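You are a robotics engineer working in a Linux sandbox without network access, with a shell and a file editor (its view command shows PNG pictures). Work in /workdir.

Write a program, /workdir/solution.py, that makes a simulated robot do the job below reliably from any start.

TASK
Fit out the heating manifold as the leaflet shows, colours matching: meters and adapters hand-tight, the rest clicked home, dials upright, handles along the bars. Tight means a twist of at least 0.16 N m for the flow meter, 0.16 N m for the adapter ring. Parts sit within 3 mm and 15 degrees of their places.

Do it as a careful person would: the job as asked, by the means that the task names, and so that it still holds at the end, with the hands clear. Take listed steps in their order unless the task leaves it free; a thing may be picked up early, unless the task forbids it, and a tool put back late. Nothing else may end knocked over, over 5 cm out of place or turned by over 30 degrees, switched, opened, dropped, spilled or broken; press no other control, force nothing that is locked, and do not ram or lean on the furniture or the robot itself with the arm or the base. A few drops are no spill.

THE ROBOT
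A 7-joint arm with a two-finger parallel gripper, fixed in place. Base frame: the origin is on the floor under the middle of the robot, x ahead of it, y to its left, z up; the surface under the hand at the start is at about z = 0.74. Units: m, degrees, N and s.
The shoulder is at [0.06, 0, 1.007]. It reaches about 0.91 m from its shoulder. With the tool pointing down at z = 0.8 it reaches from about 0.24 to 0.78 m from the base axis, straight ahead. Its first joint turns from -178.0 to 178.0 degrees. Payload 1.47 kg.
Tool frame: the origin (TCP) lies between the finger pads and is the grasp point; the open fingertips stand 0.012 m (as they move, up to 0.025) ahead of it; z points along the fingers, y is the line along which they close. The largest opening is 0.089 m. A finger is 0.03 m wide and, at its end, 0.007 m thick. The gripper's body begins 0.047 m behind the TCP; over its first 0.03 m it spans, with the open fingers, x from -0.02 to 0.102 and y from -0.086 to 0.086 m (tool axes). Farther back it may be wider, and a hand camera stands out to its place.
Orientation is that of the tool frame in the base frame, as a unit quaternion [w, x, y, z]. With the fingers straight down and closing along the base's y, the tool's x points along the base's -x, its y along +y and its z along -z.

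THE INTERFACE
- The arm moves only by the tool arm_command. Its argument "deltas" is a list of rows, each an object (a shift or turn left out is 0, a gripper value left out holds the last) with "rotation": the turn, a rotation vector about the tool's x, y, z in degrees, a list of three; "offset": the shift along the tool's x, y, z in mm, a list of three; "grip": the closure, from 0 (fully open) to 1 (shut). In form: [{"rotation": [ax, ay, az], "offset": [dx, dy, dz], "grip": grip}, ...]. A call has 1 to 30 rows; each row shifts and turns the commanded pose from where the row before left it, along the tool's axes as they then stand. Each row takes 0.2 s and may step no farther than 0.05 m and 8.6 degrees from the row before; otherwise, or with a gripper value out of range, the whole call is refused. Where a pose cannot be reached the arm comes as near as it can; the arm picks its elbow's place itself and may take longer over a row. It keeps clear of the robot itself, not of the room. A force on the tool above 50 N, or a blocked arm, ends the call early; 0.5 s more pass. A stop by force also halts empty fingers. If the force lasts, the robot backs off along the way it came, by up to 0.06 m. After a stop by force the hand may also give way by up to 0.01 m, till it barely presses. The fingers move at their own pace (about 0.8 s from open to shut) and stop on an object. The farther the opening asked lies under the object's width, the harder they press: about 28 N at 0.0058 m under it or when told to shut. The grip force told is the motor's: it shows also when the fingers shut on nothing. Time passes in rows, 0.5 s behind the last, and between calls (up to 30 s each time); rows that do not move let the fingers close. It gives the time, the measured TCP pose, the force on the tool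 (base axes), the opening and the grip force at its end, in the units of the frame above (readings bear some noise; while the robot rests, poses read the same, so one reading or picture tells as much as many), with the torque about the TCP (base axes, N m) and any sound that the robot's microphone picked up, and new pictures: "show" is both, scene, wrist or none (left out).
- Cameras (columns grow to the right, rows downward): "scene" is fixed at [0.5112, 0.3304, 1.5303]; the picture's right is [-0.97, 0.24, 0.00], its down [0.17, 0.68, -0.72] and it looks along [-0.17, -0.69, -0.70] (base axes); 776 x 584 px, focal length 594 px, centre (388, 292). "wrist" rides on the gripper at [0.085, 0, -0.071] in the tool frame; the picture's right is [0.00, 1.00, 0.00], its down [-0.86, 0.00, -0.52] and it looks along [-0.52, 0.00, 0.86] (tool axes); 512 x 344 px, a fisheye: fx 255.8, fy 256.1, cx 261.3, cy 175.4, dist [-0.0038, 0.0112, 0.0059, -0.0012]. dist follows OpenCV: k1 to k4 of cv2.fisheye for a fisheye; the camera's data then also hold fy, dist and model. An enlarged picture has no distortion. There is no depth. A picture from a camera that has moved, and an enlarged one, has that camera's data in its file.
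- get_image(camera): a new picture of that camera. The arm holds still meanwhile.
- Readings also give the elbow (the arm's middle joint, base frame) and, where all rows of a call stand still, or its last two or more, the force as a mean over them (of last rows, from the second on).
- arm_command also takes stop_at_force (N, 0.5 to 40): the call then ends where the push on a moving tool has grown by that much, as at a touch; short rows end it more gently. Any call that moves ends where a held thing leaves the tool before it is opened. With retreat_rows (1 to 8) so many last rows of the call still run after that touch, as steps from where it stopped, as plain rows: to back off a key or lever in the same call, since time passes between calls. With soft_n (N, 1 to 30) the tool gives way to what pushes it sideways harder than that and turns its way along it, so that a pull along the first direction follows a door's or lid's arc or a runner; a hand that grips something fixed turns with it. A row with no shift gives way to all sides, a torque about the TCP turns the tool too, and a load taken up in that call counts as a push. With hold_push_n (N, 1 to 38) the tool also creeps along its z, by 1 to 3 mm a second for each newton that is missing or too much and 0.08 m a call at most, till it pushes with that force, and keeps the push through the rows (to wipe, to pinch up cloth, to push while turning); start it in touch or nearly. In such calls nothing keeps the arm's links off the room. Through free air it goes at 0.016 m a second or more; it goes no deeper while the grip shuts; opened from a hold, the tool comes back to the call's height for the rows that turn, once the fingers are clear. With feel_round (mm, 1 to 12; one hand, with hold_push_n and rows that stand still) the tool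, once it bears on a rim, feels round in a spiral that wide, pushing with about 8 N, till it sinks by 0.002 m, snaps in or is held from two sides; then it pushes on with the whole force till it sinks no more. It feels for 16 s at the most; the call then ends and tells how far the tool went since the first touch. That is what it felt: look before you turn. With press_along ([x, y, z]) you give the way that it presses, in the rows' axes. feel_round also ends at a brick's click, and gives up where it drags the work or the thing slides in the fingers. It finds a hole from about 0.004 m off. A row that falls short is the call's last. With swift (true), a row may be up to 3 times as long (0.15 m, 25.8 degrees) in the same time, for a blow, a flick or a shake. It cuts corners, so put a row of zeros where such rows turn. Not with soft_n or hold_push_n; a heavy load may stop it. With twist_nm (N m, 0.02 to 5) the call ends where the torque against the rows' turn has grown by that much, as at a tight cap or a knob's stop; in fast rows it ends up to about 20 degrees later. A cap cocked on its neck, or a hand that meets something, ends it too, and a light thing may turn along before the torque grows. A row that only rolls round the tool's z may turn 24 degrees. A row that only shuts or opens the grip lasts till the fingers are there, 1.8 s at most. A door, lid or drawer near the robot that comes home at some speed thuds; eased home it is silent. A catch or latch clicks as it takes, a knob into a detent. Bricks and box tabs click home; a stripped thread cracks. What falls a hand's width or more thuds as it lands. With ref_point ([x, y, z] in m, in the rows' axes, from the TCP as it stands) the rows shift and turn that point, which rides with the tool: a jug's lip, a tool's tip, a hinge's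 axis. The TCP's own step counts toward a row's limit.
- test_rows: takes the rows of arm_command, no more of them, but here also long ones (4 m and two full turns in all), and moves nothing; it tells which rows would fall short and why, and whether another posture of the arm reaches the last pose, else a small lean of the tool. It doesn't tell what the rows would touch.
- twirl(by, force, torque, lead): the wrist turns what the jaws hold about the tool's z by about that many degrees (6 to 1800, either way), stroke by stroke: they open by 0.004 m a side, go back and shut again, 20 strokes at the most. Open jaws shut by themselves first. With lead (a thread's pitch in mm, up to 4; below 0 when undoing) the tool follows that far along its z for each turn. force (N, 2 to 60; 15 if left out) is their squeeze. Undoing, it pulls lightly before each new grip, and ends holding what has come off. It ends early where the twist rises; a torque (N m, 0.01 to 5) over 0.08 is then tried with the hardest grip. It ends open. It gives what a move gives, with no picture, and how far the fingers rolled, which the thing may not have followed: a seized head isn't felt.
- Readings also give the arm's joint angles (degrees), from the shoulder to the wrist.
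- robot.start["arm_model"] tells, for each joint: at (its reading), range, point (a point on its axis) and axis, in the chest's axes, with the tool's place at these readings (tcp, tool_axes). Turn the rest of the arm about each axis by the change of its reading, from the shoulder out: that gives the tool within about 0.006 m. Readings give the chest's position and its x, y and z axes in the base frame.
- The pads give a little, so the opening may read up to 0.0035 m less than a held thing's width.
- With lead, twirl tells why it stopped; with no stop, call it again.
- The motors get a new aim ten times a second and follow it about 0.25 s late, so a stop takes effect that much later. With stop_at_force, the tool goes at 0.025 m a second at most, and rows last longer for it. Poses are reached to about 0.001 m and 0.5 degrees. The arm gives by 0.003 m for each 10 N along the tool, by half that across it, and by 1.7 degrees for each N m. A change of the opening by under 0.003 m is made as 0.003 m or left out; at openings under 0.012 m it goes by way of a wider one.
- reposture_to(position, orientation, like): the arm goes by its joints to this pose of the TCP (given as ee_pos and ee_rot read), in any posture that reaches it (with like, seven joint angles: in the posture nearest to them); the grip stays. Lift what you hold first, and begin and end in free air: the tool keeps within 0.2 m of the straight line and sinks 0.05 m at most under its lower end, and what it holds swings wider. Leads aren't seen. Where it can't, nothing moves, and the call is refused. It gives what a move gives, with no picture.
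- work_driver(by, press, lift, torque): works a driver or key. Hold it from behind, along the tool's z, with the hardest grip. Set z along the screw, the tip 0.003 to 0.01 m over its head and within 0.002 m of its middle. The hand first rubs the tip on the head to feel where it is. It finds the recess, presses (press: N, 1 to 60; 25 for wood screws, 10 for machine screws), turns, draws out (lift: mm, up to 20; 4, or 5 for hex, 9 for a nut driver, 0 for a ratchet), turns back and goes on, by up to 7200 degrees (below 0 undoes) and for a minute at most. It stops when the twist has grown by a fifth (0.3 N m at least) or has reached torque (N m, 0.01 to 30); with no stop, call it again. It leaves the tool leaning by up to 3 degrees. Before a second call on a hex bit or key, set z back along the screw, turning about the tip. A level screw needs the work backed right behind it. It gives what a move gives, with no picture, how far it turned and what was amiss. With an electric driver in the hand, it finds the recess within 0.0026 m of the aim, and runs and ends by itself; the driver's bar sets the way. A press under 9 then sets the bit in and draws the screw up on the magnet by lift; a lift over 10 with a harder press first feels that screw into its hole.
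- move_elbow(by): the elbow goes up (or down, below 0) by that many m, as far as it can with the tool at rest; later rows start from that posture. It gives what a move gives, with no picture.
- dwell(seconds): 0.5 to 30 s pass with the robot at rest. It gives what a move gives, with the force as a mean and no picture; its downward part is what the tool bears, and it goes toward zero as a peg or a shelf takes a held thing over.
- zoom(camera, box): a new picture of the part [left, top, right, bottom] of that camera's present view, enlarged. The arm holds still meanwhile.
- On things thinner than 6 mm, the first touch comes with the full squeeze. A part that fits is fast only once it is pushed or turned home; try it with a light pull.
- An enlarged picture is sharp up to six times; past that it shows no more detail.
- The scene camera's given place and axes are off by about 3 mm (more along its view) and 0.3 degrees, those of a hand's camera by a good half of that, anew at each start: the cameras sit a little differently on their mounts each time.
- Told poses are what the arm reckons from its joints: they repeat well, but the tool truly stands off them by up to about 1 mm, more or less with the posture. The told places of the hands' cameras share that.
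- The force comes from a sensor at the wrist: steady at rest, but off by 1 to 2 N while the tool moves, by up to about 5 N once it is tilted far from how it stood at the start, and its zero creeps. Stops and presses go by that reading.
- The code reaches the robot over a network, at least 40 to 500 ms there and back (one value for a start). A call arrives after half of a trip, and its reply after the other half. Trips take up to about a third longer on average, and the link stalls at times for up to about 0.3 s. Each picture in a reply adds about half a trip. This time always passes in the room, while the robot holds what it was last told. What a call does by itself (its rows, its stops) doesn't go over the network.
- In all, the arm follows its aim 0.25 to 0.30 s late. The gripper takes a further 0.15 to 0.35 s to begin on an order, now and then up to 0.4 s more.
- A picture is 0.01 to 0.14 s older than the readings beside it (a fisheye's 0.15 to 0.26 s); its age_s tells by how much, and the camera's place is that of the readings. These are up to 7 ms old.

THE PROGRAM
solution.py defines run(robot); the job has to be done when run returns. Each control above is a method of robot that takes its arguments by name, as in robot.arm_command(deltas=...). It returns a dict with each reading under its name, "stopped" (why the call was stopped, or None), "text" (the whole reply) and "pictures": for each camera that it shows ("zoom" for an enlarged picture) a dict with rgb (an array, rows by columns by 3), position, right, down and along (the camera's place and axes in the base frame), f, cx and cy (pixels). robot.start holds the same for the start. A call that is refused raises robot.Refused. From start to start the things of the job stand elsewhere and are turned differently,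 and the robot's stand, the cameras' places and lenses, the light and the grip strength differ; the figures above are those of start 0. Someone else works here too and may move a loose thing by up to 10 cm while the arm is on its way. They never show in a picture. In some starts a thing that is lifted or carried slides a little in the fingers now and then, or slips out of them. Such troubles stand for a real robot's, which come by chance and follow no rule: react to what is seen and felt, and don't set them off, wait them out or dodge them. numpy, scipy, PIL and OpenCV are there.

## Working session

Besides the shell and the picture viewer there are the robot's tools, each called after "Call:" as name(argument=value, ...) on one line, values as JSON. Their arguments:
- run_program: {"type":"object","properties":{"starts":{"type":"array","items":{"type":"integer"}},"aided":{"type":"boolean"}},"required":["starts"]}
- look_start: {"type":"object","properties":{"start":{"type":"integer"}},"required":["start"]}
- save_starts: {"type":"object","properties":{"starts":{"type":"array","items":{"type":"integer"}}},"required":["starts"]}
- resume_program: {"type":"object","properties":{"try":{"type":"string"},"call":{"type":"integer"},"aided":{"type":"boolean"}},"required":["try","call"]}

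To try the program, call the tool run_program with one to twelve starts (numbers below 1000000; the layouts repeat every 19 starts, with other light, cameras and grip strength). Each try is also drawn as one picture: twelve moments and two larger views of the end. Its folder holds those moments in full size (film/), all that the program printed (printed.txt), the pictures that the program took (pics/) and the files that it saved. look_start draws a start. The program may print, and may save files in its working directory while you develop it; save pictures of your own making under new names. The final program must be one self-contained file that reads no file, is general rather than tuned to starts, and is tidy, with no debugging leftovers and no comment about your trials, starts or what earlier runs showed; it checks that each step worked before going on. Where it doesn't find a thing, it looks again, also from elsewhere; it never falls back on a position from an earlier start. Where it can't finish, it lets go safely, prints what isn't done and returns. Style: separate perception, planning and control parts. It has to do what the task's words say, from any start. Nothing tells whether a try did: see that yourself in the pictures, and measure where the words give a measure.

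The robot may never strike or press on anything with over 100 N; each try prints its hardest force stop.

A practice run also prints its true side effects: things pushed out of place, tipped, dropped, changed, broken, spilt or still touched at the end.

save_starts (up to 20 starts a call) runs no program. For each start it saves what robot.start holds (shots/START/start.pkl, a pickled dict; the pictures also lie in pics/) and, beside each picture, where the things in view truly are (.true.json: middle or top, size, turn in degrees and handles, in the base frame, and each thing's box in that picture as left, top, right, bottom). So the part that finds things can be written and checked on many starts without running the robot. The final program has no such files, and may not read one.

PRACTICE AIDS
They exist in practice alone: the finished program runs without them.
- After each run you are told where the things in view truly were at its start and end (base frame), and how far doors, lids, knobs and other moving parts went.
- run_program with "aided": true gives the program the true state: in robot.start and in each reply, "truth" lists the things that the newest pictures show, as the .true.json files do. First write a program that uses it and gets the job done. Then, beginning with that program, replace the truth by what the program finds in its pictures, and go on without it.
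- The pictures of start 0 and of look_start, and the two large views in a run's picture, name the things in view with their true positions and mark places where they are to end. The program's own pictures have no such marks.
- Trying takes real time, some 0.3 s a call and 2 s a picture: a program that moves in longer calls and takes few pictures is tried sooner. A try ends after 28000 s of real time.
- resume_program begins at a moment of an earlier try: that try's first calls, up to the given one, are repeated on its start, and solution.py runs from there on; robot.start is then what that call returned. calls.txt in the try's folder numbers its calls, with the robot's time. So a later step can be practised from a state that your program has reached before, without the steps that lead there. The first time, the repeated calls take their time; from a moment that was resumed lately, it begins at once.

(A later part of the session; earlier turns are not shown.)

```bash
cd /workdir; cat src/c_perception.py
```

```text
# =============================================================================
# Perception
# =============================================================================

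class View:
    """A picture, the camera that took it, and what is known to block its sight."""

    def __init__(self, picture, mount=np.eye(4), grey=None, screens=()):
        self.rgb = np.asarray(picture["rgb"], np.float32)
        self.told = np.eye(4)
        axes = np.array([picture["right"], picture["down"], picture["along"]], float).T
        self.told[:3, :3] = Rotation.from_matrix(axes).as_matrix()
        self.told[:3, 3] = 1000 * np.asarray(picture["position"])
        self.pose = self.told @ mount
        self.focal = np.array([picture["f"], picture.get("fy") or picture["f"]])
        self.centre = np.array([picture["cx"], picture["cy"]]) - 0.5
        self.fisheye = picture.get("dist")
        self.screens = list(screens)
        self.known_slopes = {}
        self.grey = np.median(self.rgb[::4, ::4].reshape(-1, 3), 0) if grey is None else grey

    @property
    def eye(self):
        return self.pose[:3, 3]

    def bent(self, angle):
        return angle * np.polyval([*self.fisheye[::-1], 1], angle ** 2)

    def pixels(self, local):
        """Where points given in the camera's frame show."""
        if self.fisheye is None:
            return self.centre + self.focal * local[..., :2] / np.maximum(local[..., 2:], 1e-3)
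        off = norm(local[..., :2], axis=-1, keepdims=True) + 1e-9
        return self.centre + self.focal * local[..., :2] / off * self.bent(np.arctan2(off, local[..., 2:]))

    def project(self, points):
        return self.pixels(mapped(inv(self.pose), points))

    def on_level(self, pixels, height):
        """The points at that height which the pixels look at."""
        flat = (pixels - self.centre) / self.focal
        ahead = np.ones_like(flat[..., :1])
        if self.fisheye is not None:
            angles = np.linspace(0, 1.5, 200)
            angle = np.interp(norm(flat, axis=-1, keepdims=True), self.bent(angles), angles)
            flat, ahead = unit(flat) * np.sin(angle), np.cos(angle)
        rays = np.concatenate([flat, ahead], -1) @ self.pose[:3, :3].T
        return self.eye + rays * (height - self.eye[2]) / np.minimum(rays[..., 2:], -0.02)

    def contains(self, pixels, margin=2):
        return ((pixels > margin) & (pixels < np.array(self.rgb.shape[1::-1]) - 1 - margin)).all(-1)

    @staticmethod
    def sample(image, pixels):
        """Interpolates an image at a two-dimensional array of pixels."""
        return cv2.remap(image, pixels.astype(np.float32), None, cv2.INTER_LINEAR, borderValue=0)

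    @cached_property
    def balanced(self):
        """The picture with the table's grey at 1."""
        return cv2.GaussianBlur((self.rgb + 2) / (self.grey + 2).astype(np.float32), (0, 0), 0.6)

    def shows(self, points):
        """Whether each point lies in the picture with nothing known in front of it."""
        shown = self.contains(self.project(points), 4)
        for screen in self.screens:
            shown &= ~screen.hides(points, self.eye)
        return shown

    def slopes(self, scale):
        """The products xx, xy and yy of the picture's slopes per mm, for things of `scale` pixels a mm."""
        scale = 1.25 ** np.round(np.log(scale) / np.log(1.25))
        if scale not in self.known_slopes:
            smooth = cv2.GaussianBlur(self.balanced, (0, 0), 0.25 * scale)
            y, x = (slope * scale / (smooth.mean(2, keepdims=True) + 0.4) for slope in np.gradient(smooth, axis=(0, 1)))
            products = np.stack([(x * x).sum(2), (x * y).sum(2), (y * y).sum(2)], -1).astype(np.float32)
            self.known_slopes[scale] = cv2.GaussianBlur(products, (0, 0), 0.4 * scale)
        return self.known_slopes[scale]

    @cached_property
    def hsv(self):
        return cv2.split(cv2.cvtColor(self.balanced, cv2.COLOR_RGB2HSV))

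    def tint(self, middle, width, least):
        """How well each pixel lies in a range of hues with at least that saturation, from 0 to 1."""
        hue, saturation, value = self.hsv
        return ramp(np.abs(wrap(hue - middle)), width + 5, width) * ramp(saturation, least - 0.1, least + 0.1) * ramp(value, 0.1, 0.2)

    @cached_property
    def colours(self):
        """For each of COLOURS, how much each pixel looks like it, from 0 to 1."""
        (_, saturation, value), tint = self.hsv, self.tint
        pixel = (self.eye[2] - TABLE) / self.focal[0]
        small = cv2.resize(np.clip(100 * value, 60, 135).astype(np.uint8), None, fx=pixel / 5, fy=pixel / 5, interpolation=cv2.INTER_AREA)
        ground = cv2.resize(cv2.medianBlur(small, 21), value.shape[::-1]).astype(np.float32) / 100
        plain = ramp(saturation, 0.35, 0.22)
        ridge = value / cv2.GaussianBlur(value, (0, 0), 2.5 / pixel)
        return np.stack([tint(0, 10, 0.42), tint(25, 7, 0.55), tint(45, 8, 0.48), tint(135, 28, 0.24),
                         tint(220, 15, 0.42), tint(270, 20, 0.28), plain * ramp(value / ground, 1.0, 1.2),
                         ramp(saturation, 0.5, 0.35) * ramp(value / ground, 0.85, 0.65), plain * ramp(ridge, 0.95, 1.15)]).astype(np.float32)


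def telling(colours, upward):
    """How much a surface's colour tells: white that faces sideways looks as grey as the table."""
    return np.where(colours == COLOURS.index("white"), ramp(upward, 0.05, 0.45), 1)


def colour_match(view, evidence, shape, poses, most=400):
    """For each pose, the seen area (mm2) of the shape that the evidence speaks for less that
    which it speaks against, and the whole area that faces the camera."""
    points, normals, areas, colours = (column[:most] for column in shape.skin)
    areas = areas * max(1, len(shape.skin[0]) / most)
    local = inv(view.pose) @ poses
    seen = mapped(local, points)
    facing = areas * np.maximum(0, -(normals @ local[:, :3, :3].swapaxes(1, 2) * unit(seen)).sum(-1))
    facing *= telling(colours, poses[:, 2, :3] @ normals.T)
    pixels = view.pixels(seen)
    votes = np.zeros(facing.shape)
    for colour in np.unique(colours):
        votes[:, colours == colour] = view.sample(evidence[colour], pixels[:, colours == colour])
    return (votes * facing).sum(1), facing.sum(1)


def climb(score, pose, pivot, strides, rounds=4):
    """Moves a pose uphill on `score` in ever smaller strides."""
    strides = np.array(strides, float)
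    moves = grid(*[(0, -1, 1) if stride else (0,) for stride in strides])
    place = np.zeros(6)
    for _ in range(rounds):
        for _ in range(8):
            best = np.argmax(score(nudged(pose, place + moves * strides, pivot)))
            place += moves[best] * strides
            if best == 0:
                break
        strides /= 2
    return nudged(pose, place, pivot)


def nearest_edges(view, pixels, normals, gate):
    """For each pixel, the way along its normal to a strong, near edge, and that edge's strength."""
    steps = np.arange(-2 * gate - 1.5, 2 * gate + 1.6, 0.5)
    profile = view.sample(view.balanced, pixels[:, None] + steps[:, None] * normals[:, None])
    level = (profile[:, 2:] + profile[:, :-2]).mean(-1) / 2 + 0.4
    slope = norm(profile[:, 2:] - profile[:, :-2], axis=-1) / level
    before, here, after = slope[:, :-2], slope[:, 1:-1], slope[:, 2:]
    places = steps[2:-2] + 0.25 * (before - after) / np.minimum(before - 2 * here + after, -1e-6)
    peaks = np.where((here >= before) & (here > after), here, 0)
    best = (np.sqrt(peaks) * np.exp(-0.5 * (steps[2:-2] / gate) ** 2)).argmax(1)[:, None]
    return np.take_along_axis(places, best, 1)[:, 0], np.take_along_axis(peaks, best, 1)[:, 0]


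def fit_edges(views, shape, relative, spread, gates=(1.2, 0.8, 0.6, 0.4, 0.4), start=None):
    """Finds the unknowns for which the shape's edges lie on those in the views.

    relative(unknowns, view) is the shape's pose in that camera's frame, and `spread` says how far
    from zero each unknown is expected. Returns them and the share of the edges that were found.
    """
    spread = np.maximum(np.asarray(spread, float), 1e-4)
    unknowns = np.zeros(len(spread)) if start is None else np.array(start, float)
    found = 0.0
    for gate in gates:
        rows, misses, weights = [], [], []
        for view in views:
            local = relative(unknowns, view)
            points, directions = shape.edges(inv(local)[:3, 3])
            shown = view.shows(mapped(view.pose @ local, points))
            points, directions = points[shown], directions[shown]
            if len(points) < 10:
                continue
            pixels = view.pixels(mapped(local, points))
            normals = unit(view.pixels(mapped(local, points + 0.05 * directions)) - pixels)[:, ::-1] * [1, -1]
            scale = view.focal[0] / np.median(norm(mapped(local, points), axis=1))
            miss, strength = nearest_edges(view, pixels, normals, max(1.0, gate * scale))
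            slopes = [((view.pixels(mapped(relative(unknowns + 0.01 * axis, view), points)) - pixels) * normals).sum(1) / 0.01
                      for axis in np.eye(len(spread))]
            noise = max(0.5, 0.15 * scale)
            rows.append(np.array(slopes).T / noise)
            misses.append(miss / noise)
            weights.append(ramp(strength, 0.02, 0.12))
        if not rows:
            break
        rows, misses, weights = np.concatenate(rows), np.concatenate(misses), np.concatenate(weights)
        step = np.zeros(len(spread))
        for _ in range(4):
            trust = 0.1 * weights / (1 + ((misses - rows @ step) * 0.4 / gate) ** 2)
            step = np.linalg.solve(rows.T * trust @ rows + np.diag(spread ** -2), rows.T * trust @ misses - unknowns / spread ** 2)
        unknowns += step
        found = np.mean((weights > 0.2) & (np.abs(misses - rows @ step) < 2))
    return unknowns, found


def spot_manifold(view):
    """The manifold's rough pose from any view of the bench, and how well it fits, up to about 1."""
    cell = 4.0
    xs, ys = np.arange(-300, 1100, cell), np.arange(-1000, 1000, cell)

    def plan_view(image, height):
        return view.sample(image, view.project(grid(xs, ys, [TABLE + height])).reshape(len(xs), len(ys), 2))

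    def stencil(inside, outside):
        return (inside / inside.sum() - outside / outside.sum()).astype(np.float32)

    hue, saturation, _ = view.hsv
    wood = plan_view((ramp(saturation, 0.1, 0.35) * (np.abs(hue - 38) < 18)).astype(np.float32), 12)
    brass = (ramp(saturation, 0.55, 0.68) * (np.abs(hue - 43) < 14)).astype(np.float32)
    bosses = [(plan_view(brass, BAR_TOP[FLOW] + 8), PORTS + (VENT_PORT,), FLOW),
              (plan_view(brass, BAR_TOP[RETURN] + 9), PORTS, RETURN)]
    span = np.arange(-64, 65) * cell
    best = (-1.0, np.eye(4))
    for heading in range(0, 360, 3):
        x, y, _ = mapped(turn(z=-heading), grid(span, span, [0])).T.reshape(3, len(span), len(span))
        off = np.maximum(np.abs(x + 17) - 183, np.abs(y) - 83)
        score = cv2.filter2D(wood, -1, stencil(off < 0, (off > 5) & (off < 30)), borderType=cv2.BORDER_CONSTANT)
        for image, places, bar in bosses:
            off = np.min([np.hypot(x - place, y - bar) for place in places], 0)
            score += 0.4 * cv2.filter2D(image, -1, stencil(off < 12, (off > 18) & (off < 28)), borderType=cv2.BORDER_CONSTANT)
        i, j = np.unravel_index(score.argmax(), score.shape)
        pose = shift(xs[i], ys[j], TABLE) @ turn(z=heading)
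        faces_robot = inv(pose)[1, 3] < 0
        if faces_robot and score[i, j] > best[0]:
            best = (score[i, j], pose)
    return best[1], best[0]


def calibrate(views, rough):
    """Fits the manifold's pose and the hand camera's true seat on its mount to close views.

    Returns both and the share of the manifold's edges that were found."""
    spread = np.array([20, 20, 0.6, 0, 0, 5, 4, 4, 5, 0.25, 0.25, 0.25]) + 1e-4

    def relative(unknowns, view):
        return inv(view.told @ motion(unknowns[6:])) @ rough @ motion(unknowns[:6])

    bosses = np.array([lathe.origin + lathe.corners[:, 1].max() * UP for lathe in MANIFOLD.lathes])
    def score(view, poses):
        return colour_match(view, {COLOURS.index("brass"): brass[view]}, MANIFOLD, poses, 400)[0]

    brass = {view: 2 * view.tint(48, 13, 0.52) - 1 for view in views}
    tries = rough @ motion(grid(np.arange(-40, 41, 4), np.arange(-56, 57, 4), [0], [0], [0], [-4, -2, 0, 2, 4]))
    nearer = tries[sum(score(view, tries) for view in views).argmax()]
    sightings = []
    for view in views:
        pixels = view.project(mapped(climb(partial(score, view), nearer, nearer, [2, 2, 4, 0, 0, 1], 3), bosses))
        sightings.append((view, pixels, view.contains(pixels)))

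    def misses(unknowns):
        return np.concatenate([(view.pixels(mapped(relative(unknowns, view), bosses)) - pixels)[shown].ravel()
                               for view, pixels, shown in sightings] + [unknowns / spread])

    start = least_squares(misses, np.zeros(12), x_scale=spread, loss="soft_l1").x
    unknowns, found = fit_edges(views, MANIFOLD, relative, spread, (1.0, 0.8, 0.6, 0.5, 0.4, 0.4), start)
    return rough @ motion(unknowns[:6]), motion(unknowns[6:]), found


def find_leaflet(view, manifold):
    """The leaflet's pose, found by the brown plan of the manifold on it, or None."""
    hue, saturation, _ = view.hsv
    brown = (ramp(saturation, 0.2, 0.4) * ramp(np.abs(hue - 37), 16, 10)).astype(np.float32)
    points = PLAN_PANEL.pose[:3, 3] + grid(np.arange(-94, 95, 6), np.arange(-42, 43, 4), [0])
    off = PLAN_PANEL.distance(points)
    weights = (off < 0.5) / (off < 0.5).sum() - (off > 0.5) / (off > 0.5).sum()
    lean = turn(x=LEAFLET_LEAN)

    def score(stands):
        return view.sample(brown, view.project(mapped(stands @ lean, points))) @ weights

    stands = manifold @ motion(grid(np.arange(-150, 151, 15), np.arange(150, 351, 10), [0], [0], [0], np.arange(-24, 25, 8)))
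    stand = stands[score(stands).argmax()]
    stand = climb(score, stand, stand @ shift(x=100), [6, 6, 0, 0, 0, 3])
    if score(stand[None])[0] < 0.3:
        return None
    steps, _ = fit_edges([view], Shape([], [SHEET, PLAN_PANEL]), lambda steps, view: inv(view.pose) @ stand @ motion(steps) @ lean,
                         [10, 10, 0, 0, 0, 3], (6, 4, 3, 2, 2))
    return stand @ motion(steps) @ lean


def read_actuator_order(view, leaflet):
    """The actuators' colours on the leaflet's plan, from the valve end on, or None."""
    ring = mapped(turn(z=np.arange(0, 360, 15)), [6.0, 0, 0])
    pixels = view.project(mapped(leaflet, np.array([ring + [x, y, 0] for x, y in PLAN_VALVES])))
    shares = {colour: view.sample(view.colours[COLOURS.index(colour)], pixels).mean(1) for colour in ACTUATORS}
    order = max(itertools.permutations(ACTUATORS), key=lambda order: sum(shares[c][i] for i, c in enumerate(order)))
    return order if sum(shares[colour][i] > 0.4 for i, colour in enumerate(order)) >= 2 else None


def edge_match(view, shape, poses):
    """For poses near the first, how well the shape's edges fall on edges of the same direction."""
< truncated lines 288-330 >
..._pinched(view, part, pinch):
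    """The part as the fingers have shut on it; `pinch` is the tool's frame at the line between the pads."""
    steps = grid(np.arange(-4, 4.1, 0.5), np.arange(-1, 1.1, 0.5), [0], [0], [0], [0])
    poses = nudged(part.pose, steps[np.argsort(norm(steps, axis=1))], pinch)
    return refined(view, Part(part.kind, poses[agreement(view, part.kind, poses).argmax()]), pinch, [1, 0.6, 0.2, 0.15, 0.2, 0.5])


def as_slid(view, part, pinch):
    """The held part if it has slid, or swung about the line between the pads, and else None."""
    slides = grid(np.arange(-9, 9.1, 1.5), [0], np.arange(-9, 15.1, 1.5), [0], [0], [0])
    slides = slides[np.argsort(norm(slides, axis=1))]
    guesses = []
    for swing in np.arange(-48, 49, 4):
        poses = nudged(part.pose, slides + swing * np.eye(6)[4], pinch)
        scores = agreement(view, part.kind, poses) - 0.002 * norm(slides, axis=1) - 0.0005 * abs(swing)
        guesses.append((scores.max(), Part(part.kind, poses[scores.argmax()])))
    guesses = [guess for _, guess in sorted(guesses, key=lambda guess: -guess[0])[:4]]
    slid = max((refined(view, guess, pinch, [1.5, 0.3, 1.5, 0.3, 3, 0.5]) for guess in guesses), key=partial(rating, view))
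    steady = refined(view, part, pinch, [0.2, 0.2, 0.2, 0.15, 0.2, 0.3])
    before, after = (view.project(mapped(guess.pose, part.kind.extremes)) for guess in (part, slid))
    way = norm(after - before, axis=1).max() * norm(part.middle - view.eye) / view.focal[0]
    return slid if way > 1.2 and rating(view, slid) > rating(view, steady) + 0.08 + 0.1 / way else None


def find_on_seat(view, seat, manifold):
    """The part that stands on a seat or is perched there askew, or None."""
    kind = seat.kind
    middles = grid(np.arange(-10, 11, 2), np.arange(-10, 11, 2), np.arange(seat.home, seat.mouth + 6, 2.5) + kind.height / 2)
    middles = mapped(seat.pose(manifold, 0), middles[np.argsort(norm(middles[:, :2], axis=1), kind="stable")])

    def best_place(attitude):
        poses = moved_to(attitude, middles) @ shift(z=-kind.height / 2)
        scores = agreement(view, kind, poses)
        return scores.max(), Part(kind, poses[scores.argmax()])

    def best_places(attitudes, count):
        return [part for _, part in sorted(map(best_place, attitudes), key=lambda entry: -entry[0])[:count]]

    upright, = best_places(manifold @ turn(z=np.arange(0, 180, 10) if kind.shape.blocks else [0]), 1)
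    tilts = grid(np.arange(-32, 33, 8), np.arange(-32, 33, 8))
    tilts = tilts[norm(tilts, axis=1) < 35]
    guesses = [upright] + best_places(upright.pose @ turn(x=tilts[:, 0], y=tilts[:, 1]), 4)
    part = max((refined(view, guess, guess.pivot(), [1.5, 1.5, 2, 4, 4, 4], (1, 0.7, 0.5, 0.4, 0.4)) for guess in guesses), key=partial(rating, view))
    (area,), (whole,) = colour_match(view, view.colours, kind.shape, part.pose[None])
    return with_dial_read(view, part) if part.match > 0.55 and area > 0.4 * whole else None


def refit_manifold(view, manifold):
    """The manifold's pose as the arm reckons it in its present posture."""
    back = inv(view.pose)
    steps, found = fit_edges([view], MANIFOLD, lambda steps, _: back @ manifold @ motion(steps), [0.8, 0.8, 0.2, 0, 0, 0], (0.8, 0.6, 0.4, 0.4))
    return manifold @ motion(steps) if found > 0.5 else manifold


class PartFinder:
    """Finds loose parts in one view by matching their models to its colours and edges."""
    CELL = 4.0

    def __init__(self, view, manifold):
        self.view = view
        self.woodwork = [block.at(manifold) for block in WOODWORK]
        height, width = view.rgb.shape[:2]
        coarse = grid(np.arange(1.5, height, 4), np.arange(1.5, width, 4))[:, ::-1]
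        ground = view.on_level(coarse, TABLE + 8)

        def mask(covered):
            covered = cv2.dilate(covered.reshape(-1, (width + 2) // 4).astype(np.uint8), np.ones((2, 2), np.uint8))
            return 1 - cv2.resize(covered, (width, height), interpolation=cv2.INTER_NEAREST).astype(np.float32)

        hidden = (BENCH.at(manifold).distance(ground) > 0) | (view.rgb[1::4, 1::4].max(2).ravel()[:len(ground)] < 4)
        for screen in view.screens:
            hidden |= screen.grown(1.5).hides(ground, view.eye)
        floor = view.on_level(coarse, TABLE + 0.5)
        self.open = mask(hidden)
        bare = mask(np.any([block.hides(floor, view.eye) for block in self.woodwork], 0))
        self.evidence = (2 * view.colours - 1) * self.open
        wooden = 1 - mask(np.any([block.grown([-4, -4, 0]).hides(floor, view.eye) for block in self.woodwork], 0))
        brass, orange, dark, rim = (self.evidence[COLOURS.index(colour)] for colour in ("brass", "orange", "dark", "rim"))
        brass += bare * ((2 * view.tint(44, 9, 0.3) - 1) * self.open - brass)
        for layer in (brass, orange, dark):
            layer *= np.where(layer > 0, 0.3 + 0.7 * bare, 1)
        _, saturation, value = view.hsv
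        unlike_wood = (1 - view.tint(35, 25, 0.2)) * ramp(saturation, 0.5, 0.35) * ramp(value, 1.4, 1.1)
        for layer in (dark, rim):
            layer += wooden * ((2 * unlike_wood - 1) * self.open - layer)

    def score(self, kind, poses, most=400):
        return colour_match(self.view, self.evidence, kind.shape, poses, most)[0]

    def judge(self, part):
        """The area (mm2) that speaks for the part, the area of it that shows, and that area's share of the whole."""
        points, normals, areas, colours = part.kind.shape.skin
        eye = mapped(inv(part.pose), self.view.eye)
        areas = areas * np.maximum(0, (normals * unit(eye - points)).sum(1)) * ~part.kind.shape.hides(points, eye)
        areas *= telling(colours, normals @ part.pose[2, :3])
        pixels = self.view.project(mapped(part.pose, points))[None]
        votes = np.choose(colours, [self.view.sample(layer, pixels)[0] for layer in self.evidence])
        shown = areas @ self.view.sample(self.open, pixels)[0]
        return areas @ votes, max(shown, 1), shown / areas.sum()

    def seeds(self, kind):
        """Places on the table round which the kind's colour shows."""
        scale = self.view.focal[0] / (self.view.eye[2] - TABLE) / 4
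        evidence = cv2.resize(np.maximum(self.evidence[COLOURS.index(kind.colour)], 0), None, fx=0.25, fy=0.25, interpolation=cv2.INTER_AREA)
        blur, least = (14, 0.01) if kind in THERMOMETERS.values() else (9, 0.08)
        marked = cv2.GaussianBlur(evidence, (0, 0), blur * scale) > least
        pixels = np.argwhere(marked.repeat(2, 0).repeat(2, 1))[:, ::-1] * 2.0
        places = self.view.on_level(pixels, TABLE + kind.anchor)[:, :2]
        return np.unique(np.round(places / self.CELL), axis=0) * self.CELL

    def ground(self, points, inset):
        """The height of the table, or of the woodwork less a border, under each point."""
        heights = np.full(points.shape[:-1], TABLE)
        for block in self.woodwork:
            heights[block.distance(points * [1, 1, 0] + block.pose[2, 3] * UP) < -inset] = block.top
        return heights

    def sunken(self, part, inset):
        points = mapped(part.pose, part.kind.outline)
        return (self.ground(points, inset) - points[:, 2]).max() > 1.5

    def settled(self, part):
        """The part as it comes to rest where it lies, wholly or partly, on the woodwork."""
        leans = np.zeros(1) if abs(part.pose[2, 2]) > 0.97 else np.arange(-24, 25, 1.0)
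        centre = moved_to(part.pivot(), mapped(part.pose, UP * part.kind.anchor))
        poses = nudged(part.pose, np.outer(leans, np.eye(6)[4]), centre)
        points = mapped(poses, part.kind.outline)
        rises = (self.ground(points, 1) - points[..., 2]).max(1)
        return Part(part.kind, shift(z=rises.min()) @ poses[rises.argmin()])

    def fitted(self, part):
        """The part slid and turned on the table to where it fits best."""
        turns = 8.0 if part.kind.shape.blocks or abs(part.pose[2, 2]) < 0.97 else 0.0
        pose = climb(lambda poses: self.score(part.kind, poses), part.pose, part.pivot(), [2, 2, 0, 0, 0, turns], 3)
        return Part(part.kind, pose)

    def sharpened(self, part):
        """The part slid and turned to where its edges fit as well."""
        def score(poses):
            area, whole = colour_match(self.view, self.evidence, part.kind.shape, poses)
            return edge_match(self.view, part.kind.shape, poses) + 0.5 * area / whole

        turns = np.arange(-12, 13, 3) if part.kind.shape.blocks or abs(part.pose[2, 2]) < 0.97 else [0]
        steps = np.concatenate([np.zeros((1, 6)), grid(np.arange(-3, 4), np.arange(-3, 4), [0], [0], [0], turns)])
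        poses = nudged(part.pose, steps, part.pivot())
        return refined(self.view, Part(part.kind, poses[score(poses).argmax()]), part.pivot(), [1, 1, 0, 0, 0, 3], (0.8, 0.6, 0.5))

    def guesses(self, kind):
        """Parts of this kind that might lie in the view, each with the odds of its way of resting."""
        places = self.seeds(kind)
        for lean in kind.rests if len(places) else ():
            headings = np.arange(0, 360, 18) if 0 < lean < 180 or kind.shape.blocks else np.zeros(1)
            poses = shift(places[:, 0], places[:, 1], TABLE)[:, None] @ turn(z=headings) @ kind.resting(lean)
            scores = np.concatenate([self.score(kind, some.reshape(-1, 4, 4), 2600 // (len(headings) + 2))
                                     for some in np.array_split(poses, len(poses) // 100 + 1)]).reshape(poses.shape[:2])
            for _ in range(12):
                place, heading = np.unravel_index(scores.argmax(), scores.shape)
                if scores[place, heading] < 30:
                    break
                scores[np.ix_(norm(places - places[place], axis=1) < 24, np.abs(wrap(headings - headings[heading])) < 100)] = 0
                yield self.fitted(Part(kind, poses[place, heading])), 1.0 if lean in kind.rests[:kind.usual] else 0.8

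    def parts(self, expected=()):
        """The parts that explain the most of the view without lying in each other, and the shares of them that show."""
        known = [(Part(part.kind, part.pose), 1.0) for part in expected if self.view.contains(self.view.project(part.middle))]
        guesses = []
        for part, odds in itertools.chain(known, *(self.guesses(kind) for kind in KINDS)):
            area, shown, share = self.judge(part)
            if share < 0.3 or area < 0.2 * shown:
                continue
            flat = self.sharpened(part)
            ways = [] if self.sunken(flat, 4) else [(flat, odds)]
            if self.sunken(flat, 1.5):
                ways.append((self.sharpened(self.settled(self.fitted(self.settled(part)))), 0.9 * odds))
            for part, odds in ways:
                area, shown, share = self.judge(part)
                part.match = odds * np.sqrt(max(area, 0) / shown * edge_match(self.view, part.kind.shape, part.pose[None])[0])
                guesses.append((area * part.match ** 2, part, share))
        found = []
        for _, part, share in sorted(guesses, key=lambda guess: -guess[0]):
            if part.match > 0.28 and not any(overlap(part, other) for other, _ in found):
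                found.append((with_dial_read(self.view, part), share))
        return found


def overlap(one, other):
    """Whether two parts would have to lie in each other."""
    if norm(one.middle - other.middle) > 70:
        return False
    points = mapped(one.pose, np.concatenate([block.grown(-3).surface(5) for block in one.kind.hull if block.half.min() > 4]))
    return min(block.distance(points).min() for block in other.obstacles()) < -2


class Bench:
    """All that is known of the workplace."""

    def __init__(self):
        self.manifold = self.measured = self.leaflet = None
        self.loose, self.seats = [], []

    def place_manifold(self, pose):
        self.manifold = self.measured = pose
        self.leaflet = pose @ shift(y=200) @ turn(x=LEAFLET_LEAN)

    @property
    def fitted(self):
        return [Part(seat.kind, seat.pose(self.manifold)) for seat in self.seats if seat.filled]

    def seat_for(self, kind):
        """The next seat to be filled with such a part."""
        return min((seat for seat in self.seats if seat.kind is kind), key=lambda seat: seat.filled)

    def pipework(self):
        return [block.at(self.manifold) for block in PIPEWORK]

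    def screens(self):
        """What hides things from a camera, loose parts aside."""
        fitted = [block.at(part.pose) for part in self.fitted for block in part.kind.hull]
        return self.pipework() + fitted + [SHEET.at(self.leaflet).grown(6)]

    def fixtures(self):
        """Blocks that hold all but the parts."""
        stand, rise, run = self.leaflet @ turn(x=-LEAFLET_LEAN), np.sin(np.radians(LEAFLET_LEAN)), np.cos(np.radians(LEAFLET_LEAN))
        leaflet = [Block.spanning((-215, 215), (up * run - 3, 200), (0, (up + 8) * rise + 2)).at(stand) for up in range(0, 303, 8)]
        return self.pipework() + [block.at(self.manifold) for block in WOODWORK + [BACK_OF_BENCH]] + leaflet

    def of_kind(self, kind):
        return [part for part in self.loose if part.kind is kind]

    def unfitted(self, kind):
        return kind.count - sum(seat.filled for seat in self.seats if seat.kind is kind)

    def missing(self, kind):
        """How many such parts are neither fitted nor surely known on the bench."""
        return self.unfitted(kind) - sum(part.match > 0.36 for part in self.of_kind(kind))

    def forget(self, part):
        self.loose = [other for other in self.loose if other is not part]

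    def take_in(self, view):
        """Brings the list of loose parts up to date with a view, and returns those plainly seen in it."""
        finder = PartFinder(view, self.manifold)
        found = finder.parts(self.loose)
        plain = [part for part, share in found if share > 0.6]

        def gone(part):
            if any(overlap(part, new) and share > (0.6 if new.match > part.match or new.kind is part.kind else 0.9) for new, share in found):
                return True
            area, shown, share = finder.judge(part)
            hidden = any(block.hides(part.middle, view.eye) for other in plain for block in other.obstacles())
            return share > 0.6 and area < 0.1 * shown and not hidden

        kept = [part for part in self.loose if not gone(part)]
        plain = [part for part in plain if not any(overlap(part, other) for other in kept)]
        for part in kept:
            part.age += 1
        self.loose = []
        for kind in KINDS:
            count = self.unfitted(kind)
            rivals = sorted((part for part in plain + kept if part.kind is kind), key=lambda part: 0.04 * min(part.age, 2) - part.match)
            self.loose += rivals[:count] + [part for part in rivals[count:] if part.match > 0.4 and part.age < 8]
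        return [part for part in plain if part in self.loose]
```

```bash
cd /workdir; cat src/d_planning.py
```

```text
# =============================================================================
# Planning
# =============================================================================

def hand_pose(heading, tilt):
    """The tool pointing down with its x at that heading, its fingers then swung toward it."""
    return turn(z=heading) @ turn(x=180) @ turn(y=tilt)


def heading_of(tool):
    return bearing(tool[..., :3, 1]) + 90


def alike(pose, poses, within):
    """Which poses lie within that many millimetres and degrees of the one."""
    steps = steps_of(inv(pose) @ poses)
    return (norm(steps[..., :3], axis=-1) < within) & (norm(steps[..., 3:], axis=-1) < within)


@lru_cache(maxsize=None)
def hand_points(*openings):
    """Points on the hand, in the tool's frame, with the fingers at each of these openings."""
    fingers = [block.surface(4 if block.half[2] == 20 else 8) for opening in openings for block in finger_blocks(opening)]
    return np.concatenate(fingers + [block.grown(1).surface(12) for block in HAND_BODY] + [block.grown(4).surface(9) for block in HAND_CAMERA])


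@lru_cache(maxsize=None)
def hand_extremes(opening):
    return extremes(hand_points(opening))


class Kinematics:
    """The arm's joints, and the postures in which it is to work."""
    LOWEST = np.array([-170, -70, -45, 29, -115, -60, -166])
    HIGHEST = np.array([170, 110, 45, 148, 115, 140, 166])
    EASE = np.array([1, 1, 0.08, 1, 1, 1, 1])

    def __init__(self, start):
        model, chest = start["arm_model"], np.eye(4)
        chest[:3, :3] = np.transpose(start["chest axes"])
        chest[:3, 3] = 1000 * np.array(start["chest position"])
        self.rest = np.array(model["at"])
        self.points = mapped(chest, 1000 * np.array(model["point"]))
        self.axes = unit(np.array(model["axis"]) @ chest[:3, :3].T)
        self.tool = chest @ motion(np.append(1000 * np.array(model["tcp"]), Rotation.from_matrix(
            np.transpose(model["tool_axes"])).as_rotvec(degrees=True)))
        self.shoulder = self.points[0]

    def forward(self, joints):
        """For rows of joint angles: the tool's poses, and the joints' places and axes."""
        frame = np.tile(np.eye(4), (len(joints), 1, 1))
        points, axes = [], []
        for point, axis, angles in zip(self.points, self.axes, (joints - self.rest).T):
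            points.append(mapped(frame, point))
            axes.append(frame[:, :3, :3] @ axis)
            joint = motion(np.outer(angles, np.append(np.zeros(3), axis)))
            joint[:, :3, 3] = point - joint[:, :3, :3] @ point
            frame = frame @ joint
        return frame @ self.tool, np.stack(points, 1), np.stack(axes, 1)

    def solve(self, tools):
        """Joint angles for the tool's poses, and whether they reach them."""
        azimuth = bearing(tools[:, :3, 3] - self.shoulder)
        joints = np.tile([0.0, 15, 0, 75, 0, 60, 0], (len(tools), 1))
        joints[:, 0], joints[:, 6] = azimuth, wrap(azimuth - heading_of(tools))
        for _ in range(24):
            joints = np.clip(joints, self.LOWEST, self.HIGHEST)
            reached, points, axes = self.forward(joints)
            askew = np.degrees(np.cross(reached[:, :3, :3], tools[:, :3, :3], axis=1).sum(2) / 2)
            misses = np.concatenate([tools[:, :3, 3] - reached[:, :3, 3], 5 * askew], 1)
            if np.abs(misses).max() < 0.05:
                break
            effects = np.concatenate([np.radians(np.cross(axes, reached[:, None, :3, 3] - points)), 5 * axes], 2)
            eased = effects * self.EASE[:, None]
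            step = (eased @ np.linalg.solve(effects.swapaxes(1, 2) @ eased + 0.02 * np.eye(6), misses[..., None]))[..., 0]
            joints += step / np.maximum(1, np.abs(step).max(1, keepdims=True) / 20)
        return np.clip(joints, self.LOWEST, self.HIGHEST), norm(misses, axis=1) < 1

    def underside(self, joints):
        """Points under the wrist and the forearm."""
        _, points, axes = self.forward(joints)
        centres = points[:, 5, None] - axes[:, 4, None] * np.arange(0, 300, 50)[:, None]
        ball = 58 * unit(grid(np.linspace(-1, 1, 5), np.linspace(-1, 1, 5), [-0.5]))
        return (centres[:, :, None] + ball).reshape(len(joints), -1, 3)


class Relief:
    """A map, to the millimetre, of how high things stand on the table."""
    SIZE, CORNER = (1100, 1600), (800, 500)

    def __init__(self, manifold, blocks):
        self.to_map = shift(*self.CORNER) @ inv(manifold)
        self.heights = np.zeros(self.SIZE, np.uint16)
        self.widened = {}
        for block in sorted(blocks, key=lambda block: block.top):
            corners = mapped(turn(z=np.arange(0, 360, 15)), [1, 0, 0]) if block.round else grid([-1, 1], [-1, 1], [0])[[0, 1, 3, 2]]
            outline = mapped(self.to_map @ block.pose, corners * block.half)[:, :2]
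            cv2.fillConvexPoly(self.heights, np.round(16 * outline).astype(np.int32), int(np.ceil(block.top - TABLE)), shift=4)

    def read(self, image, points):
        cells = np.round(mapped(self.to_map, points.reshape(-1, 3))).astype(int)
        return image[np.clip(cells[:, 1], 0, self.SIZE[0] - 1), np.clip(cells[:, 0], 0, self.SIZE[1] - 1)].reshape(points.shape[:-1])

    def lift(self, points, margin):
        """How far each set of points would have to rise to keep that margin from all things."""
        if margin not in self.widened:
            wide = cv2.dilate(self.heights, cv2.getStructuringElement(cv2.MORPH_ELLIPSE, (2 * margin + 1,) * 2))
            self.widened[margin] = np.where(wide > 0, wide + margin, 0).astype(np.uint16)
        return (TABLE + self.read(self.widened[margin], points) - points[..., 2]).max(-1)

    def free_radius(self, points):
        return self.read(cv2.distanceTransform((self.heights == 0).astype(np.uint8), cv2.DIST_L2, 3), points)


@dataclass
class Grasp:
    """The tool's pose at a part, and how the part then lies between the fingers."""
    tool: np.ndarray
    carried: Part
    hold: Hold
    opening: float
    cost: float
    lean: float = None  # the lean at which the part is to be set down, unless it goes to its seat

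    @property
    def square(self):
        """Whether the part lies along the tool, and deep enough between the fingers to be fitted."""
        depth = finger_reach(self.hold.width) - mapped(self.carried.pose, self.hold.point)[2]
        return lean_of(self.carried.pose) > 176 and 1 < depth < self.hold.dip + 4


class Planner:
    """Chooses grasps, places on the table, viewpoints and routes."""
    HOVER, CARRY = 80.0, 28.0  # how high over the table the empty hand and a carried part are kept
    TILTS = np.arange(-44, 65, 4.0)
    CRAMP = {9: 0.0, 5: 0.7, 3: 2.0, 2: 4.5, 1: 8.0, 0: 16.0}  # what it costs to have only that margin
    EXTRA_MOVE = 4.0

    def __init__(self, kinematics, bench):
        self.kinematics, self.bench = kinematics, bench
        self.joints = np.zeros(7)
        self.shunned, self.favoured = [], None

    @contextlib.contextmanager
    def trying(self, pose):
        """Shuns a pose from now on if what is done with it fails."""
        try:
            yield
        except Setback:
            self.shunned.append(pose)
            raise

    def relief(self, without=(), more=()):
        """The heights of all things on the bench, without some loose parts or seats and with more seats filled."""
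        seats = [seat for seat in self.bench.seats if seat.filled or seat in more]
        parts = [part for part in self.bench.loose if part not in without]
        parts += [Part(seat.kind, seat.pose(self.bench.manifold)) for seat in seats if seat not in without]
        return Relief(self.bench.manifold, self.bench.fixtures() + [block for part in parts for block in part.obstacles()])

    def cramp(self, relief, points):
        """The cost of how near each set of points comes to things."""
        costs = np.full(len(points), np.inf)
        left = np.flatnonzero(relief.lift(points, 0) <= 0)
        for margin, cost in self.CRAMP.items():
            clear = relief.lift(points[left], margin) <= 0
            costs[left[clear]] = cost
            left = left[~clear]
        return costs

    def strain(self, relief, tools, rises=(0, 55, 110)):
        """The cost of the arm's posture at each pose, which it must be able to rise from smoothly."""
        joints, reached = self.kinematics.solve(np.concatenate([shift(z=rise) @ tools for rise in rises]))
        joints = joints.reshape(len(rises), len(tools), -1)
        reached = reached.reshape(len(rises), -1).all(0) & (joints[..., 3].max(0) < Kinematics.HIGHEST[3] - 3)
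        reached &= (np.abs(np.diff(joints, axis=0)) < 35).all((0, 2))
        joints = joints[0]
        reached &= relief.lift(self.kinematics.underside(joints), 9) <= 0
        elbow, forearm, wrist, roll = joints[:, 3], np.abs(joints[:, 4]), joints[:, 5], np.abs(joints[:, 6])
        costs = (0.002 * np.abs(joints - self.joints).max(1) + ramp(elbow, 125, 146) + ramp(elbow, 50, 30) + ramp(roll, 135, 166)
                 + ramp(forearm, 50, 115) + 2 * ramp(wrist, 25, 0) * ramp(forearm, 10, 50))
        for shunned in self.shunned:
            costs += 3 * alike(shunned, tools, 25)
        return np.where(reached, costs, np.inf)

    def assess(self, relief, tools, openings, costs, part=None):
        """Adds the costs of the hand's room and of the arm's posture, as far as a pose may still be the best."""
        points = hand_points(*openings)
        shut, spread = (fingers[fingers[:, 2] > -50][::2] for fingers in map(hand_points, sorted(openings)))
        order = np.argsort(costs)[:np.isfinite(costs).sum()]
        totals = np.full(len(tools), np.inf)
        for batch in np.array_split(order, len(order) // 150 + 1):
            if not len(batch) or costs[batch[0]] > totals.min():
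                break
            sums = costs[batch] + self.cramp(relief, mapped(tools[batch], points))
            for block, (fingers, room) in itertools.product(part.kind.hull if part else (), ((spread, 1.5), (shut, -3.5))):
                sums[block.at(part.pose).distance(mapped(tools[batch], fingers)).min(1) < room] = np.inf
            fine = np.isfinite(sums)
            if fine.any():
                totals[batch[fine]] = sums[fine] + self.strain(relief, tools[batch[fine]])
        return totals

    @staticmethod
    def headings(part, hold):
        """The tool's headings at which the fingers close as the hold asks."""
        axis = part.pose[:3, {"x": 0, "y": 1}.get(hold.closing, 2)]
        if hold.closing == "across":
            return np.arange(0, 360, 10.0) if abs(axis[2]) > 0.97 else bearing(axis) + np.array([0, 180])
        return bearing(axis) + np.array([-90, 90]) if abs(axis[2]) < 0.35 else np.zeros(0)

    @staticmethod
    def stances(kind, carried, width, lean):
        """For parts held so: the tool's best tilt for setting them down at that lean, and its cost."""
        tilts = np.arange(-50, 65.0)
        ups = hand_pose(0, tilts)[:, 2, :3].T
        room = (hand_extremes(width) @ ups).min(0) - (mapped(carried, kind.extremes) @ ups).min(1)
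        miss = np.abs(np.degrees(np.arccos(np.clip(carried[:, :3, 2] @ ups, -1, 1))) - lean) / (kind.wobble if lean == 0 else 12)
        if kind.shape.blocks:
            miss += np.degrees(np.abs(carried[:, :3, 0] @ ups)) / 8
        costs = 2 * miss ** 2 + 30 * np.maximum(miss - 1, 0) + 3 * np.maximum(1.5 - room, 0) + (tilts / 50) ** 4
        return tilts[costs.argmin(1)], costs.min(1)

    def pinches(self, part, hold, tilts, lean=None):
        """The tool's poses for taking a part by that hold off a bare table, and their costs.

        With `lean`, it has to be possible to set the part down so."""
        headings = self.headings(part, hold)
        slides = [0] if len(tilts) == 1 else [-11, -6, 0, 6, 11] if len(headings) > 2 else [-11, -8, -4, 0, 4, 8, 11]
        if not len(headings):
            return np.zeros((0, 4, 4)), np.zeros(0)
        heading, tilt, slide, dip = grid(headings, tilts, slides, np.unique(np.minimum([3.5, 5.5, 7.5, 20], hold.dip))).T
        tools = moved_to(hand_pose(heading, tilt), mapped(part.pose, hold.point)) @ shift(x=slide, z=dip - finger_reach(hold.width))
        costs = hold.cost + 0.012 * slide ** 2 + 7 * (1 / dip - 1 / hold.dip) + (tilt / 50) ** 2
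        fine = mapped(tools, hand_extremes(hold.width))[..., 2].min(-1) > TABLE + 1.5
        tools, costs = tools[fine], costs[fine]
        if lean is not None and abs(lean - lean_of(part.pose)) > 20:
            costs += self.stances(part.kind, inv(tools) @ part.pose, hold.width, lean)[1]
        return tools[costs < 15], costs[costs < 15]

    def best_grasp(self, part, relief, hold, tools, costs):
        """The best of these pinches among the things round the part; its cost is infinite if none will do."""
        eyes = (shift(z=self.HOVER) @ tools @ LENS)[:, None, :3, 3]
        costs = costs + 3 * (relief.lift(part.middle + (eyes - part.middle) * np.linspace(0.1, 1, 40)[:, None], 3) > 0)
        if self.favoured is not None:
            costs -= 1.5 * alike(self.favoured, tools, 9)
        options = []
        for gap, cost in ((8, 0), (5, 0.8), (3, 2.5)):
            opening = min(hold.width + 2 * gap, WIDEST)
            totals = self.assess(relief, tools, (hold.width, opening), costs + cost, part)
            best = totals.argmin()
            options.append(Grasp(tools[best], Part(part.kind, inv(tools[best]) @ part.pose), hold, opening, totals[best]))
            if totals[best] < costs.min() + cost + 1.5:
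                break
        return min(options, key=lambda grasp: grasp.cost)

    def seat_costs(self, seat):
        """For the tool's headings at a seat, in steps of 5 degrees on the manifold: the cost of working there."""
        hold = seat.kind.holds[0]
        tools = seat.pose(self.bench.manifold, seat.home + hold.tcp_height) @ hand_pose(np.arange(0, 360, 5), 0)
        relief = self.relief([seat, seat.on])
        points = hand_points(hold.width, hold.width + 8)
        points = np.where(points[:, 2:] > 15, points - 4 * UP, points)[np.hypot(points[:, 0], points[:, 1]) > 16]
        return self.cramp(relief, mapped(tools, points)) + self.strain(relief, tools)

    def seat_heading(self, seat, costs, carried):
        """For parts held so: the tool's best heading on the manifold for fitting them, and its cost."""
        if not seat.kind.facings:
            return np.full(len(carried), 5.0 * costs.argmin()), np.full(len(carried), costs.min())
        headings = np.array(seat.kind.facings) - bearing((hand_pose(0, 0) @ carried)[:, :3, 0])[:, None]
        options = costs[np.round(headings / 5).astype(int) % 72]
        return headings[np.arange(len(carried)), options.argmin(1)], options.min(1)

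    def sweep(self, seat):
        """The headings on the manifold between which the tool can turn a part on its seat, the greater first."""
        costs = self.seat_costs(seat)
        ahead = bearing(seat.pose(self.bench.manifold)[:3, 3] - self.kinematics.shoulder) - bearing(self.bench.manifold[:3, 0])
        headings = 5 * np.round(ahead / 5) + np.arange(-150, 151, 5)
        runs = [list(run) for free, run in itertools.groupby(headings, lambda heading: costs[int(heading / 5) % 72] < 4) if free]
        if not runs:
            raise Setback("there is no room to turn it")
        run = max(runs, key=len)
        return run[-1], run[0]

    def fitting_heading(self, seat, carried):
        """The tool's heading on the manifold at which to bring a part held so onto its seat."""
        if seat.screwed:
            return self.sweep(seat)[0]
        (heading,), (cost,) = self.seat_heading(seat, self.seat_costs(seat), carried.pose[None])
        if not np.isfinite(cost):
            raise Setback("there is no room for the hand at the seat")
        return heading

    def retaking_heading(self, seat, part):
        """The tool's heading on the manifold at which to take hold of a part that stands on its seat."""
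        if seat.screwed:
            return self.sweep(seat)[0]
        headings = self.headings(part, seat.kind.holds[0]) - bearing(self.bench.manifold[:3, 0])
        return headings[self.seat_costs(seat)[np.round(headings / 5).astype(int) % 72].argmin()]

    def move_for(self, part, seat, relief=None, forward_only=False):
        """The grasp that best brings the part nearer to being fitted, or None.

        It is taken to its seat, or set down more upright, or just shifted to an easier place."""
        kind, now = part.kind, lean_of(part.pose)
        relief = relief or self.relief([part])
        ways = []
        if now < 8:
            tools, costs = self.pinches(part, kind.holds[0], [0])
            at_seat = self.seat_costs(seat)
            if len(tools):
                ways.append((kind.holds[0], None, tools, costs + self.seat_heading(seat, at_seat, inv(tools) @ part.pose)[1] - at_seat.min()))

        def add_ways(lean, further):
            for hold in kind.holds:
                tools, costs = self.pinches(part, hold, self.TILTS, lean)
                if len(tools):
                    ways.append((hold, lean, tools, costs + further + self.EXTRA_MOVE))

        def best_of(ways, best):
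            for hold, lean, tools, costs in sorted(ways, key=lambda way: way[3].min()):
                if costs.min() + 0.5 < (best.cost if best else np.inf):
                    grasp = self.best_grasp(part, relief, hold, tools, costs)
                    if grasp.cost < (best.cost if best else np.inf):
                        best, grasp.lean = grasp, lean
            return best

        for lean in kind.rests:
            if lean < now - 30 or lean == 0 and now >= 8:
                add_ways(lean, 8 * (lean > 0))
        best = best_of(ways, None)
        ideal = min((costs.min() for *_, costs in ways), default=10)
        if not forward_only and (best is None or best.cost > ideal + self.EXTRA_MOVE):
            ways = []
            add_ways(min(kind.rests, key=lambda lean: abs(lean - now)), ideal)
            best = best_of(ways, best)
        return best

    def effort(self, part, without=(), more=()):
        """The cost of a part's next move on the bench as `relief` changes it."""
        grasp = self.move_for(part, self.bench.seat_for(part.kind), self.relief([part, *without], more))
        return grasp.cost if grasp else 100.0

    def next_part(self, seat):
        """The loose part to be fetched for a seat."""
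        def cost(part):
            failures = sum(norm(pose[:2, 3] - part.middle[:2]) < 40 for pose in self.shunned)
            way = norm(part.middle - seat.pose(self.bench.manifold)[:3, 3])
            return way / 300 + (not part.upright) + 2 * failures + 3 * ramp(part.match, 0.42, 0.3)

        return min(self.bench.of_kind(seat.kind), key=cost)

    def hindrance(self, part):
        """A loose part that is worth moving to get at this one, or None."""
        near = [other for other in self.bench.loose if other is not part and norm(other.middle - part.middle) < 170]
        effort = self.effort(part) if near else 0
        if effort < 14 or self.effort(part, near) > effort - 8:
            return None
        costs = [self.effort(part, [other]) + self.effort(other) + norm(other.middle - part.middle) / 20 for other in near]
        return near[np.argmin(costs)]

    def to_be_shut_in(self, seat):
        """A loose part for this seat that will be much harder to grasp when the seats before it are filled, or None."""
        earlier = self.bench.seats[:self.bench.seats.index(seat)]
        for part in self.bench.of_kind(seat.kind):
            if min(norm((part.middle - other.pose(self.bench.manifold)[:3, 3])[:2]) for other in earlier or [seat]) < 190:
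                others = [other for other in self.bench.loose if other is not part]
                later = self.effort(part, others, earlier)
                if later > 12 and later > self.effort(part, others) + 5:
                    return part
        return None

    def way_out(self, tool, grasp):
        """The shift that best brings a part, just grasped, out from under the pipes."""
        pipes = Relief(self.bench.manifold, self.bench.pipework())
        shifts = grid(np.arange(-36, 37, 2), np.arange(-36, 37, 2), [0])[:, None]
        part = mapped(tool @ grasp.carried.pose, grasp.carried.kind.outline[::3])
        covered = (pipes.lift((part + shifts)[:, :, None], 1) > 0).mean(1)
        blocked = pipes.lift(mapped(tool, hand_points(grasp.hold.width)[::3]) + shifts, 0) > 0
        return shifts[np.argmin(covered + blocked + norm(shifts[:, 0], axis=1) / 2000), 0]

    def hover(self, tool, opening):
        """A pose over this one at which the fingers can stand that wide."""
        return shift(z=max(self.HOVER, self.relief().lift(mapped(tool, hand_points(opening)), 15))) @ tool

    def attainable(self, carried, width, lean):
        """That lean if a part held so can be set down at it, or else the one at which it best can."""
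        return min(carried.kind.rests, key=lambda rest: self.stances(carried.kind, carried.pose[None], width, rest)[1][0] + 15 * (rest != lean))

    def hazard(self, points):
        """How readily a part that falls at each point ends over the edge, among the pipes or out of reach."""
        level = mapped(inv(self.bench.manifold), points) * [1, 1, 0]
        reach = norm((points - self.kinematics.shoulder)[:, :2], axis=1)
        return 2.5 * ramp(BENCH.distance(level), -170, -60) + 2 * ramp(WOODWORK[0].distance(level), 40, 0) + 2 * ramp(reach, 640, 760)

    def spots(self, relief, near):
        """Open places on the table well within reach, the best first, with their costs."""
        spots = mapped(self.bench.manifold, grid(np.arange(-520, 480, 15), np.arange(-255, 100, 15), [0]))
        reach, free = norm((spots - self.kinematics.shoulder)[:, :2], axis=1), relief.free_radius(spots)
        costs = 4 * ramp(free, 95, 40) + norm((spots - near)[:, :2], axis=1) / 250 + ramp(np.abs(reach - 470), 60, 160) + self.hazard(spots)
        costs[(free < 42) | (reach < 330) | (reach > 640)] = np.inf
        chosen = []
        while len(chosen) < 12 and np.isfinite(costs.min()):
            chosen.append((spots[costs.argmin()], costs.min()))
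            costs[norm(spots - chosen[-1][0], axis=1) < 55] = np.inf
        return chosen

    def lowered(self, carried, width, lean, heading, spot):
        """The tool's poses at which a held part touches the table over a spot at that lean."""
        tilt = self.stances(carried.kind, carried.pose[None], width, lean)[0][0]
        tools = hand_pose(heading, tilt)
        points = np.concatenate([mapped(carried.pose, carried.kind.extremes), hand_extremes(width)])
        lowest = mapped(hand_pose(0, tilt), points)[:, 2].min()
        return moved_to(tools, (spot - mapped(tools, carried.middle)) * [1, 1, 0] + UP * (TABLE - lowest))

    def placing(self, carried, width, lean, seat, near):
        """The tool's pose for setting a held part down where it can best be taken further."""
        relief = self.relief()
        spots = self.spots(relief, near)
        if not spots:
            raise Setback("there is no room on the table")
        headings = np.arange(0, 360, 15.0)
        tools = np.concatenate([self.lowered(carried, width, lean, headings, spot) for spot, _ in spots])
        costs = self.assess(relief, shift(z=1) @ tools, (width, min(width + 16, WIDEST)), np.repeat([cost for _, cost in spots], len(headings)))
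        best = (np.inf, None)
        for index in np.argsort(costs)[:min(30, np.isfinite(costs).sum())]:
            if costs[index] + (self.EXTRA_MOVE + 3.5) * (lean > 0) + 1.5 > best[0]:
                break
            placed = Part(carried.kind, tools[index] @ carried.pose)
            placed.pose = came_to_rest(placed, lean)
            onward = self.move_for(placed, seat, relief, forward_only=True)
            best = min(best, (costs[index] + (onward.cost if onward else 50), tools[index]), key=lambda option: option[0])
        if best[1] is None:
            raise Setback("no place on the table can be reached")
        return best[1]

    def viewpoint(self, target, height, tilts=(21, 35, 50), offsets=(0, 70, 140, 220)):
        """A pose of the tool from which the hand camera looks down on a point."""
        inward = unit((self.kinematics.shoulder - target) * [1, 1, 0])
        rows = grid(bearing(-inward) + np.arange(-90, 91, 30), tilts, offsets)
        cameras = moved_to(hand_pose(rows[:, 0], rows[:, 1]) @ LENS, target + UP * height + rows[:, 2:] * inward)
        tools = cameras @ inv(LENS)
        seen = mapped(inv(cameras), target)
        relief = self.relief()
        costs = (rows[:, 2] / 60 + np.abs(rows[:, 0] - bearing(-inward)) / 90 + norm(unit(seen)[:, :2] - [0, -0.17], axis=1) * 4
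                 + self.strain(relief, tools, [0]) + np.where(relief.lift(mapped(tools, hand_points(WIDEST)), 15) > 0, np.inf, 0))
        if not np.isfinite(costs.min()):
            raise Setback("the place cannot be looked at")
        return tools[costs.argmin()]

    @staticmethod
    def raised(relief, poses, points, floor, slope):
        """The poses at the least heights that keep their points clear, with no steeper slopes between them."""
        points = mapped(poses, points)
        needed = poses[:, 2, 3] + np.maximum(relief.lift(points, 15), TABLE + floor - points[..., 2].min(1))
        needed[[0, -1]] = np.maximum(needed[[0, -1]], poses[[0, -1], 2, 3])
        way = np.append(0, np.cumsum(norm(np.diff(points[:, ::20, :2], axis=0), axis=2).max(1)))
        heights = (needed - slope * np.maximum(np.abs(way[:, None] - way) - 15, 0)).max(1)
        return shift(z=heights - poses[:, 2, 3]) @ poses

    def risk(self, poses, carried):
        """The harm to be feared from a part's falling somewhere on the way."""
        places = mapped(poses, carried.middle)
        lengths = norm(steps_of(inv(poses[:-1]) @ poses[1:]) * [1, 1, 1, 2, 2, 2], axis=1)
        return lengths @ ((0.5 + self.hazard(places)) * (40 + places[:, 2] - TABLE))[1:]

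    def passable(self, poses):
        joints, reached = self.kinematics.solve(poses[::5])
        return reached.all() and np.abs(np.diff(joints, axis=0)).max() < 40

    def route(self, start, goal, points, carried=None):
        """Poses that lead from straight above the start to straight above the goal and keep the tool's points clear.

        A part is carried low, and the way on which its fall would do the least harm."""
        target, reached = self.kinematics.solve(goal[None])
        if not reached[0]:
            raise Setback("the place is out of reach")
        shares = np.linspace(0, 1, 121)[:, None]
        joints = self.joints + shares * (target - self.joints)
        arc = self.kinematics.forward(joints)[0]
        points = np.concatenate([np.tile(points, (len(arc), 1, 1)), mapped(inv(arc), self.kinematics.underside(joints))], 1)
        arc = arc @ motion((1 - shares) * steps_of(inv(arc[0]) @ start) + shares * steps_of(inv(arc[-1]) @ goal))
        chord = (goal - start)[:3, 3]
        bows = [moved_to(arc, start[:3, 3] + shares * (chord + (1 - shares) * bow * np.cross(UP, chord))) for bow in (0, 0.6, -0.6, 1.2, -1.2)]
        relief = self.relief()
        ways = (self.raised(relief, way, points, *((self.CARRY, 1) if carried else (self.HOVER, 0.3))) for way in [arc] + bows)
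        if carried:
            ways = sorted(ways, key=lambda way: self.risk(way, carried))
        return next(filter(self.passable, ways), self.raised(relief, arc, points, self.HOVER, 0.3))

    def swing_room(self, joints, points):
        """How far the tool has to rise before the arm can go to these joint angles."""
        poses = self.kinematics.forward(np.linspace(self.joints, joints, 15))[0]
        return self.relief().lift(mapped(poses, points), 15).max() + 12


def came_to_rest(part, lean):
    """The pose that a part takes on the table when it is let go near that lean."""
    pose = nudged(part.pose, [0, 0, 0, 0, lean - lean_of(part.pose), 0], part.pivot())
    return shift(z=TABLE - mapped(pose, part.kind.outline)[:, 2].min()) @ pose
```

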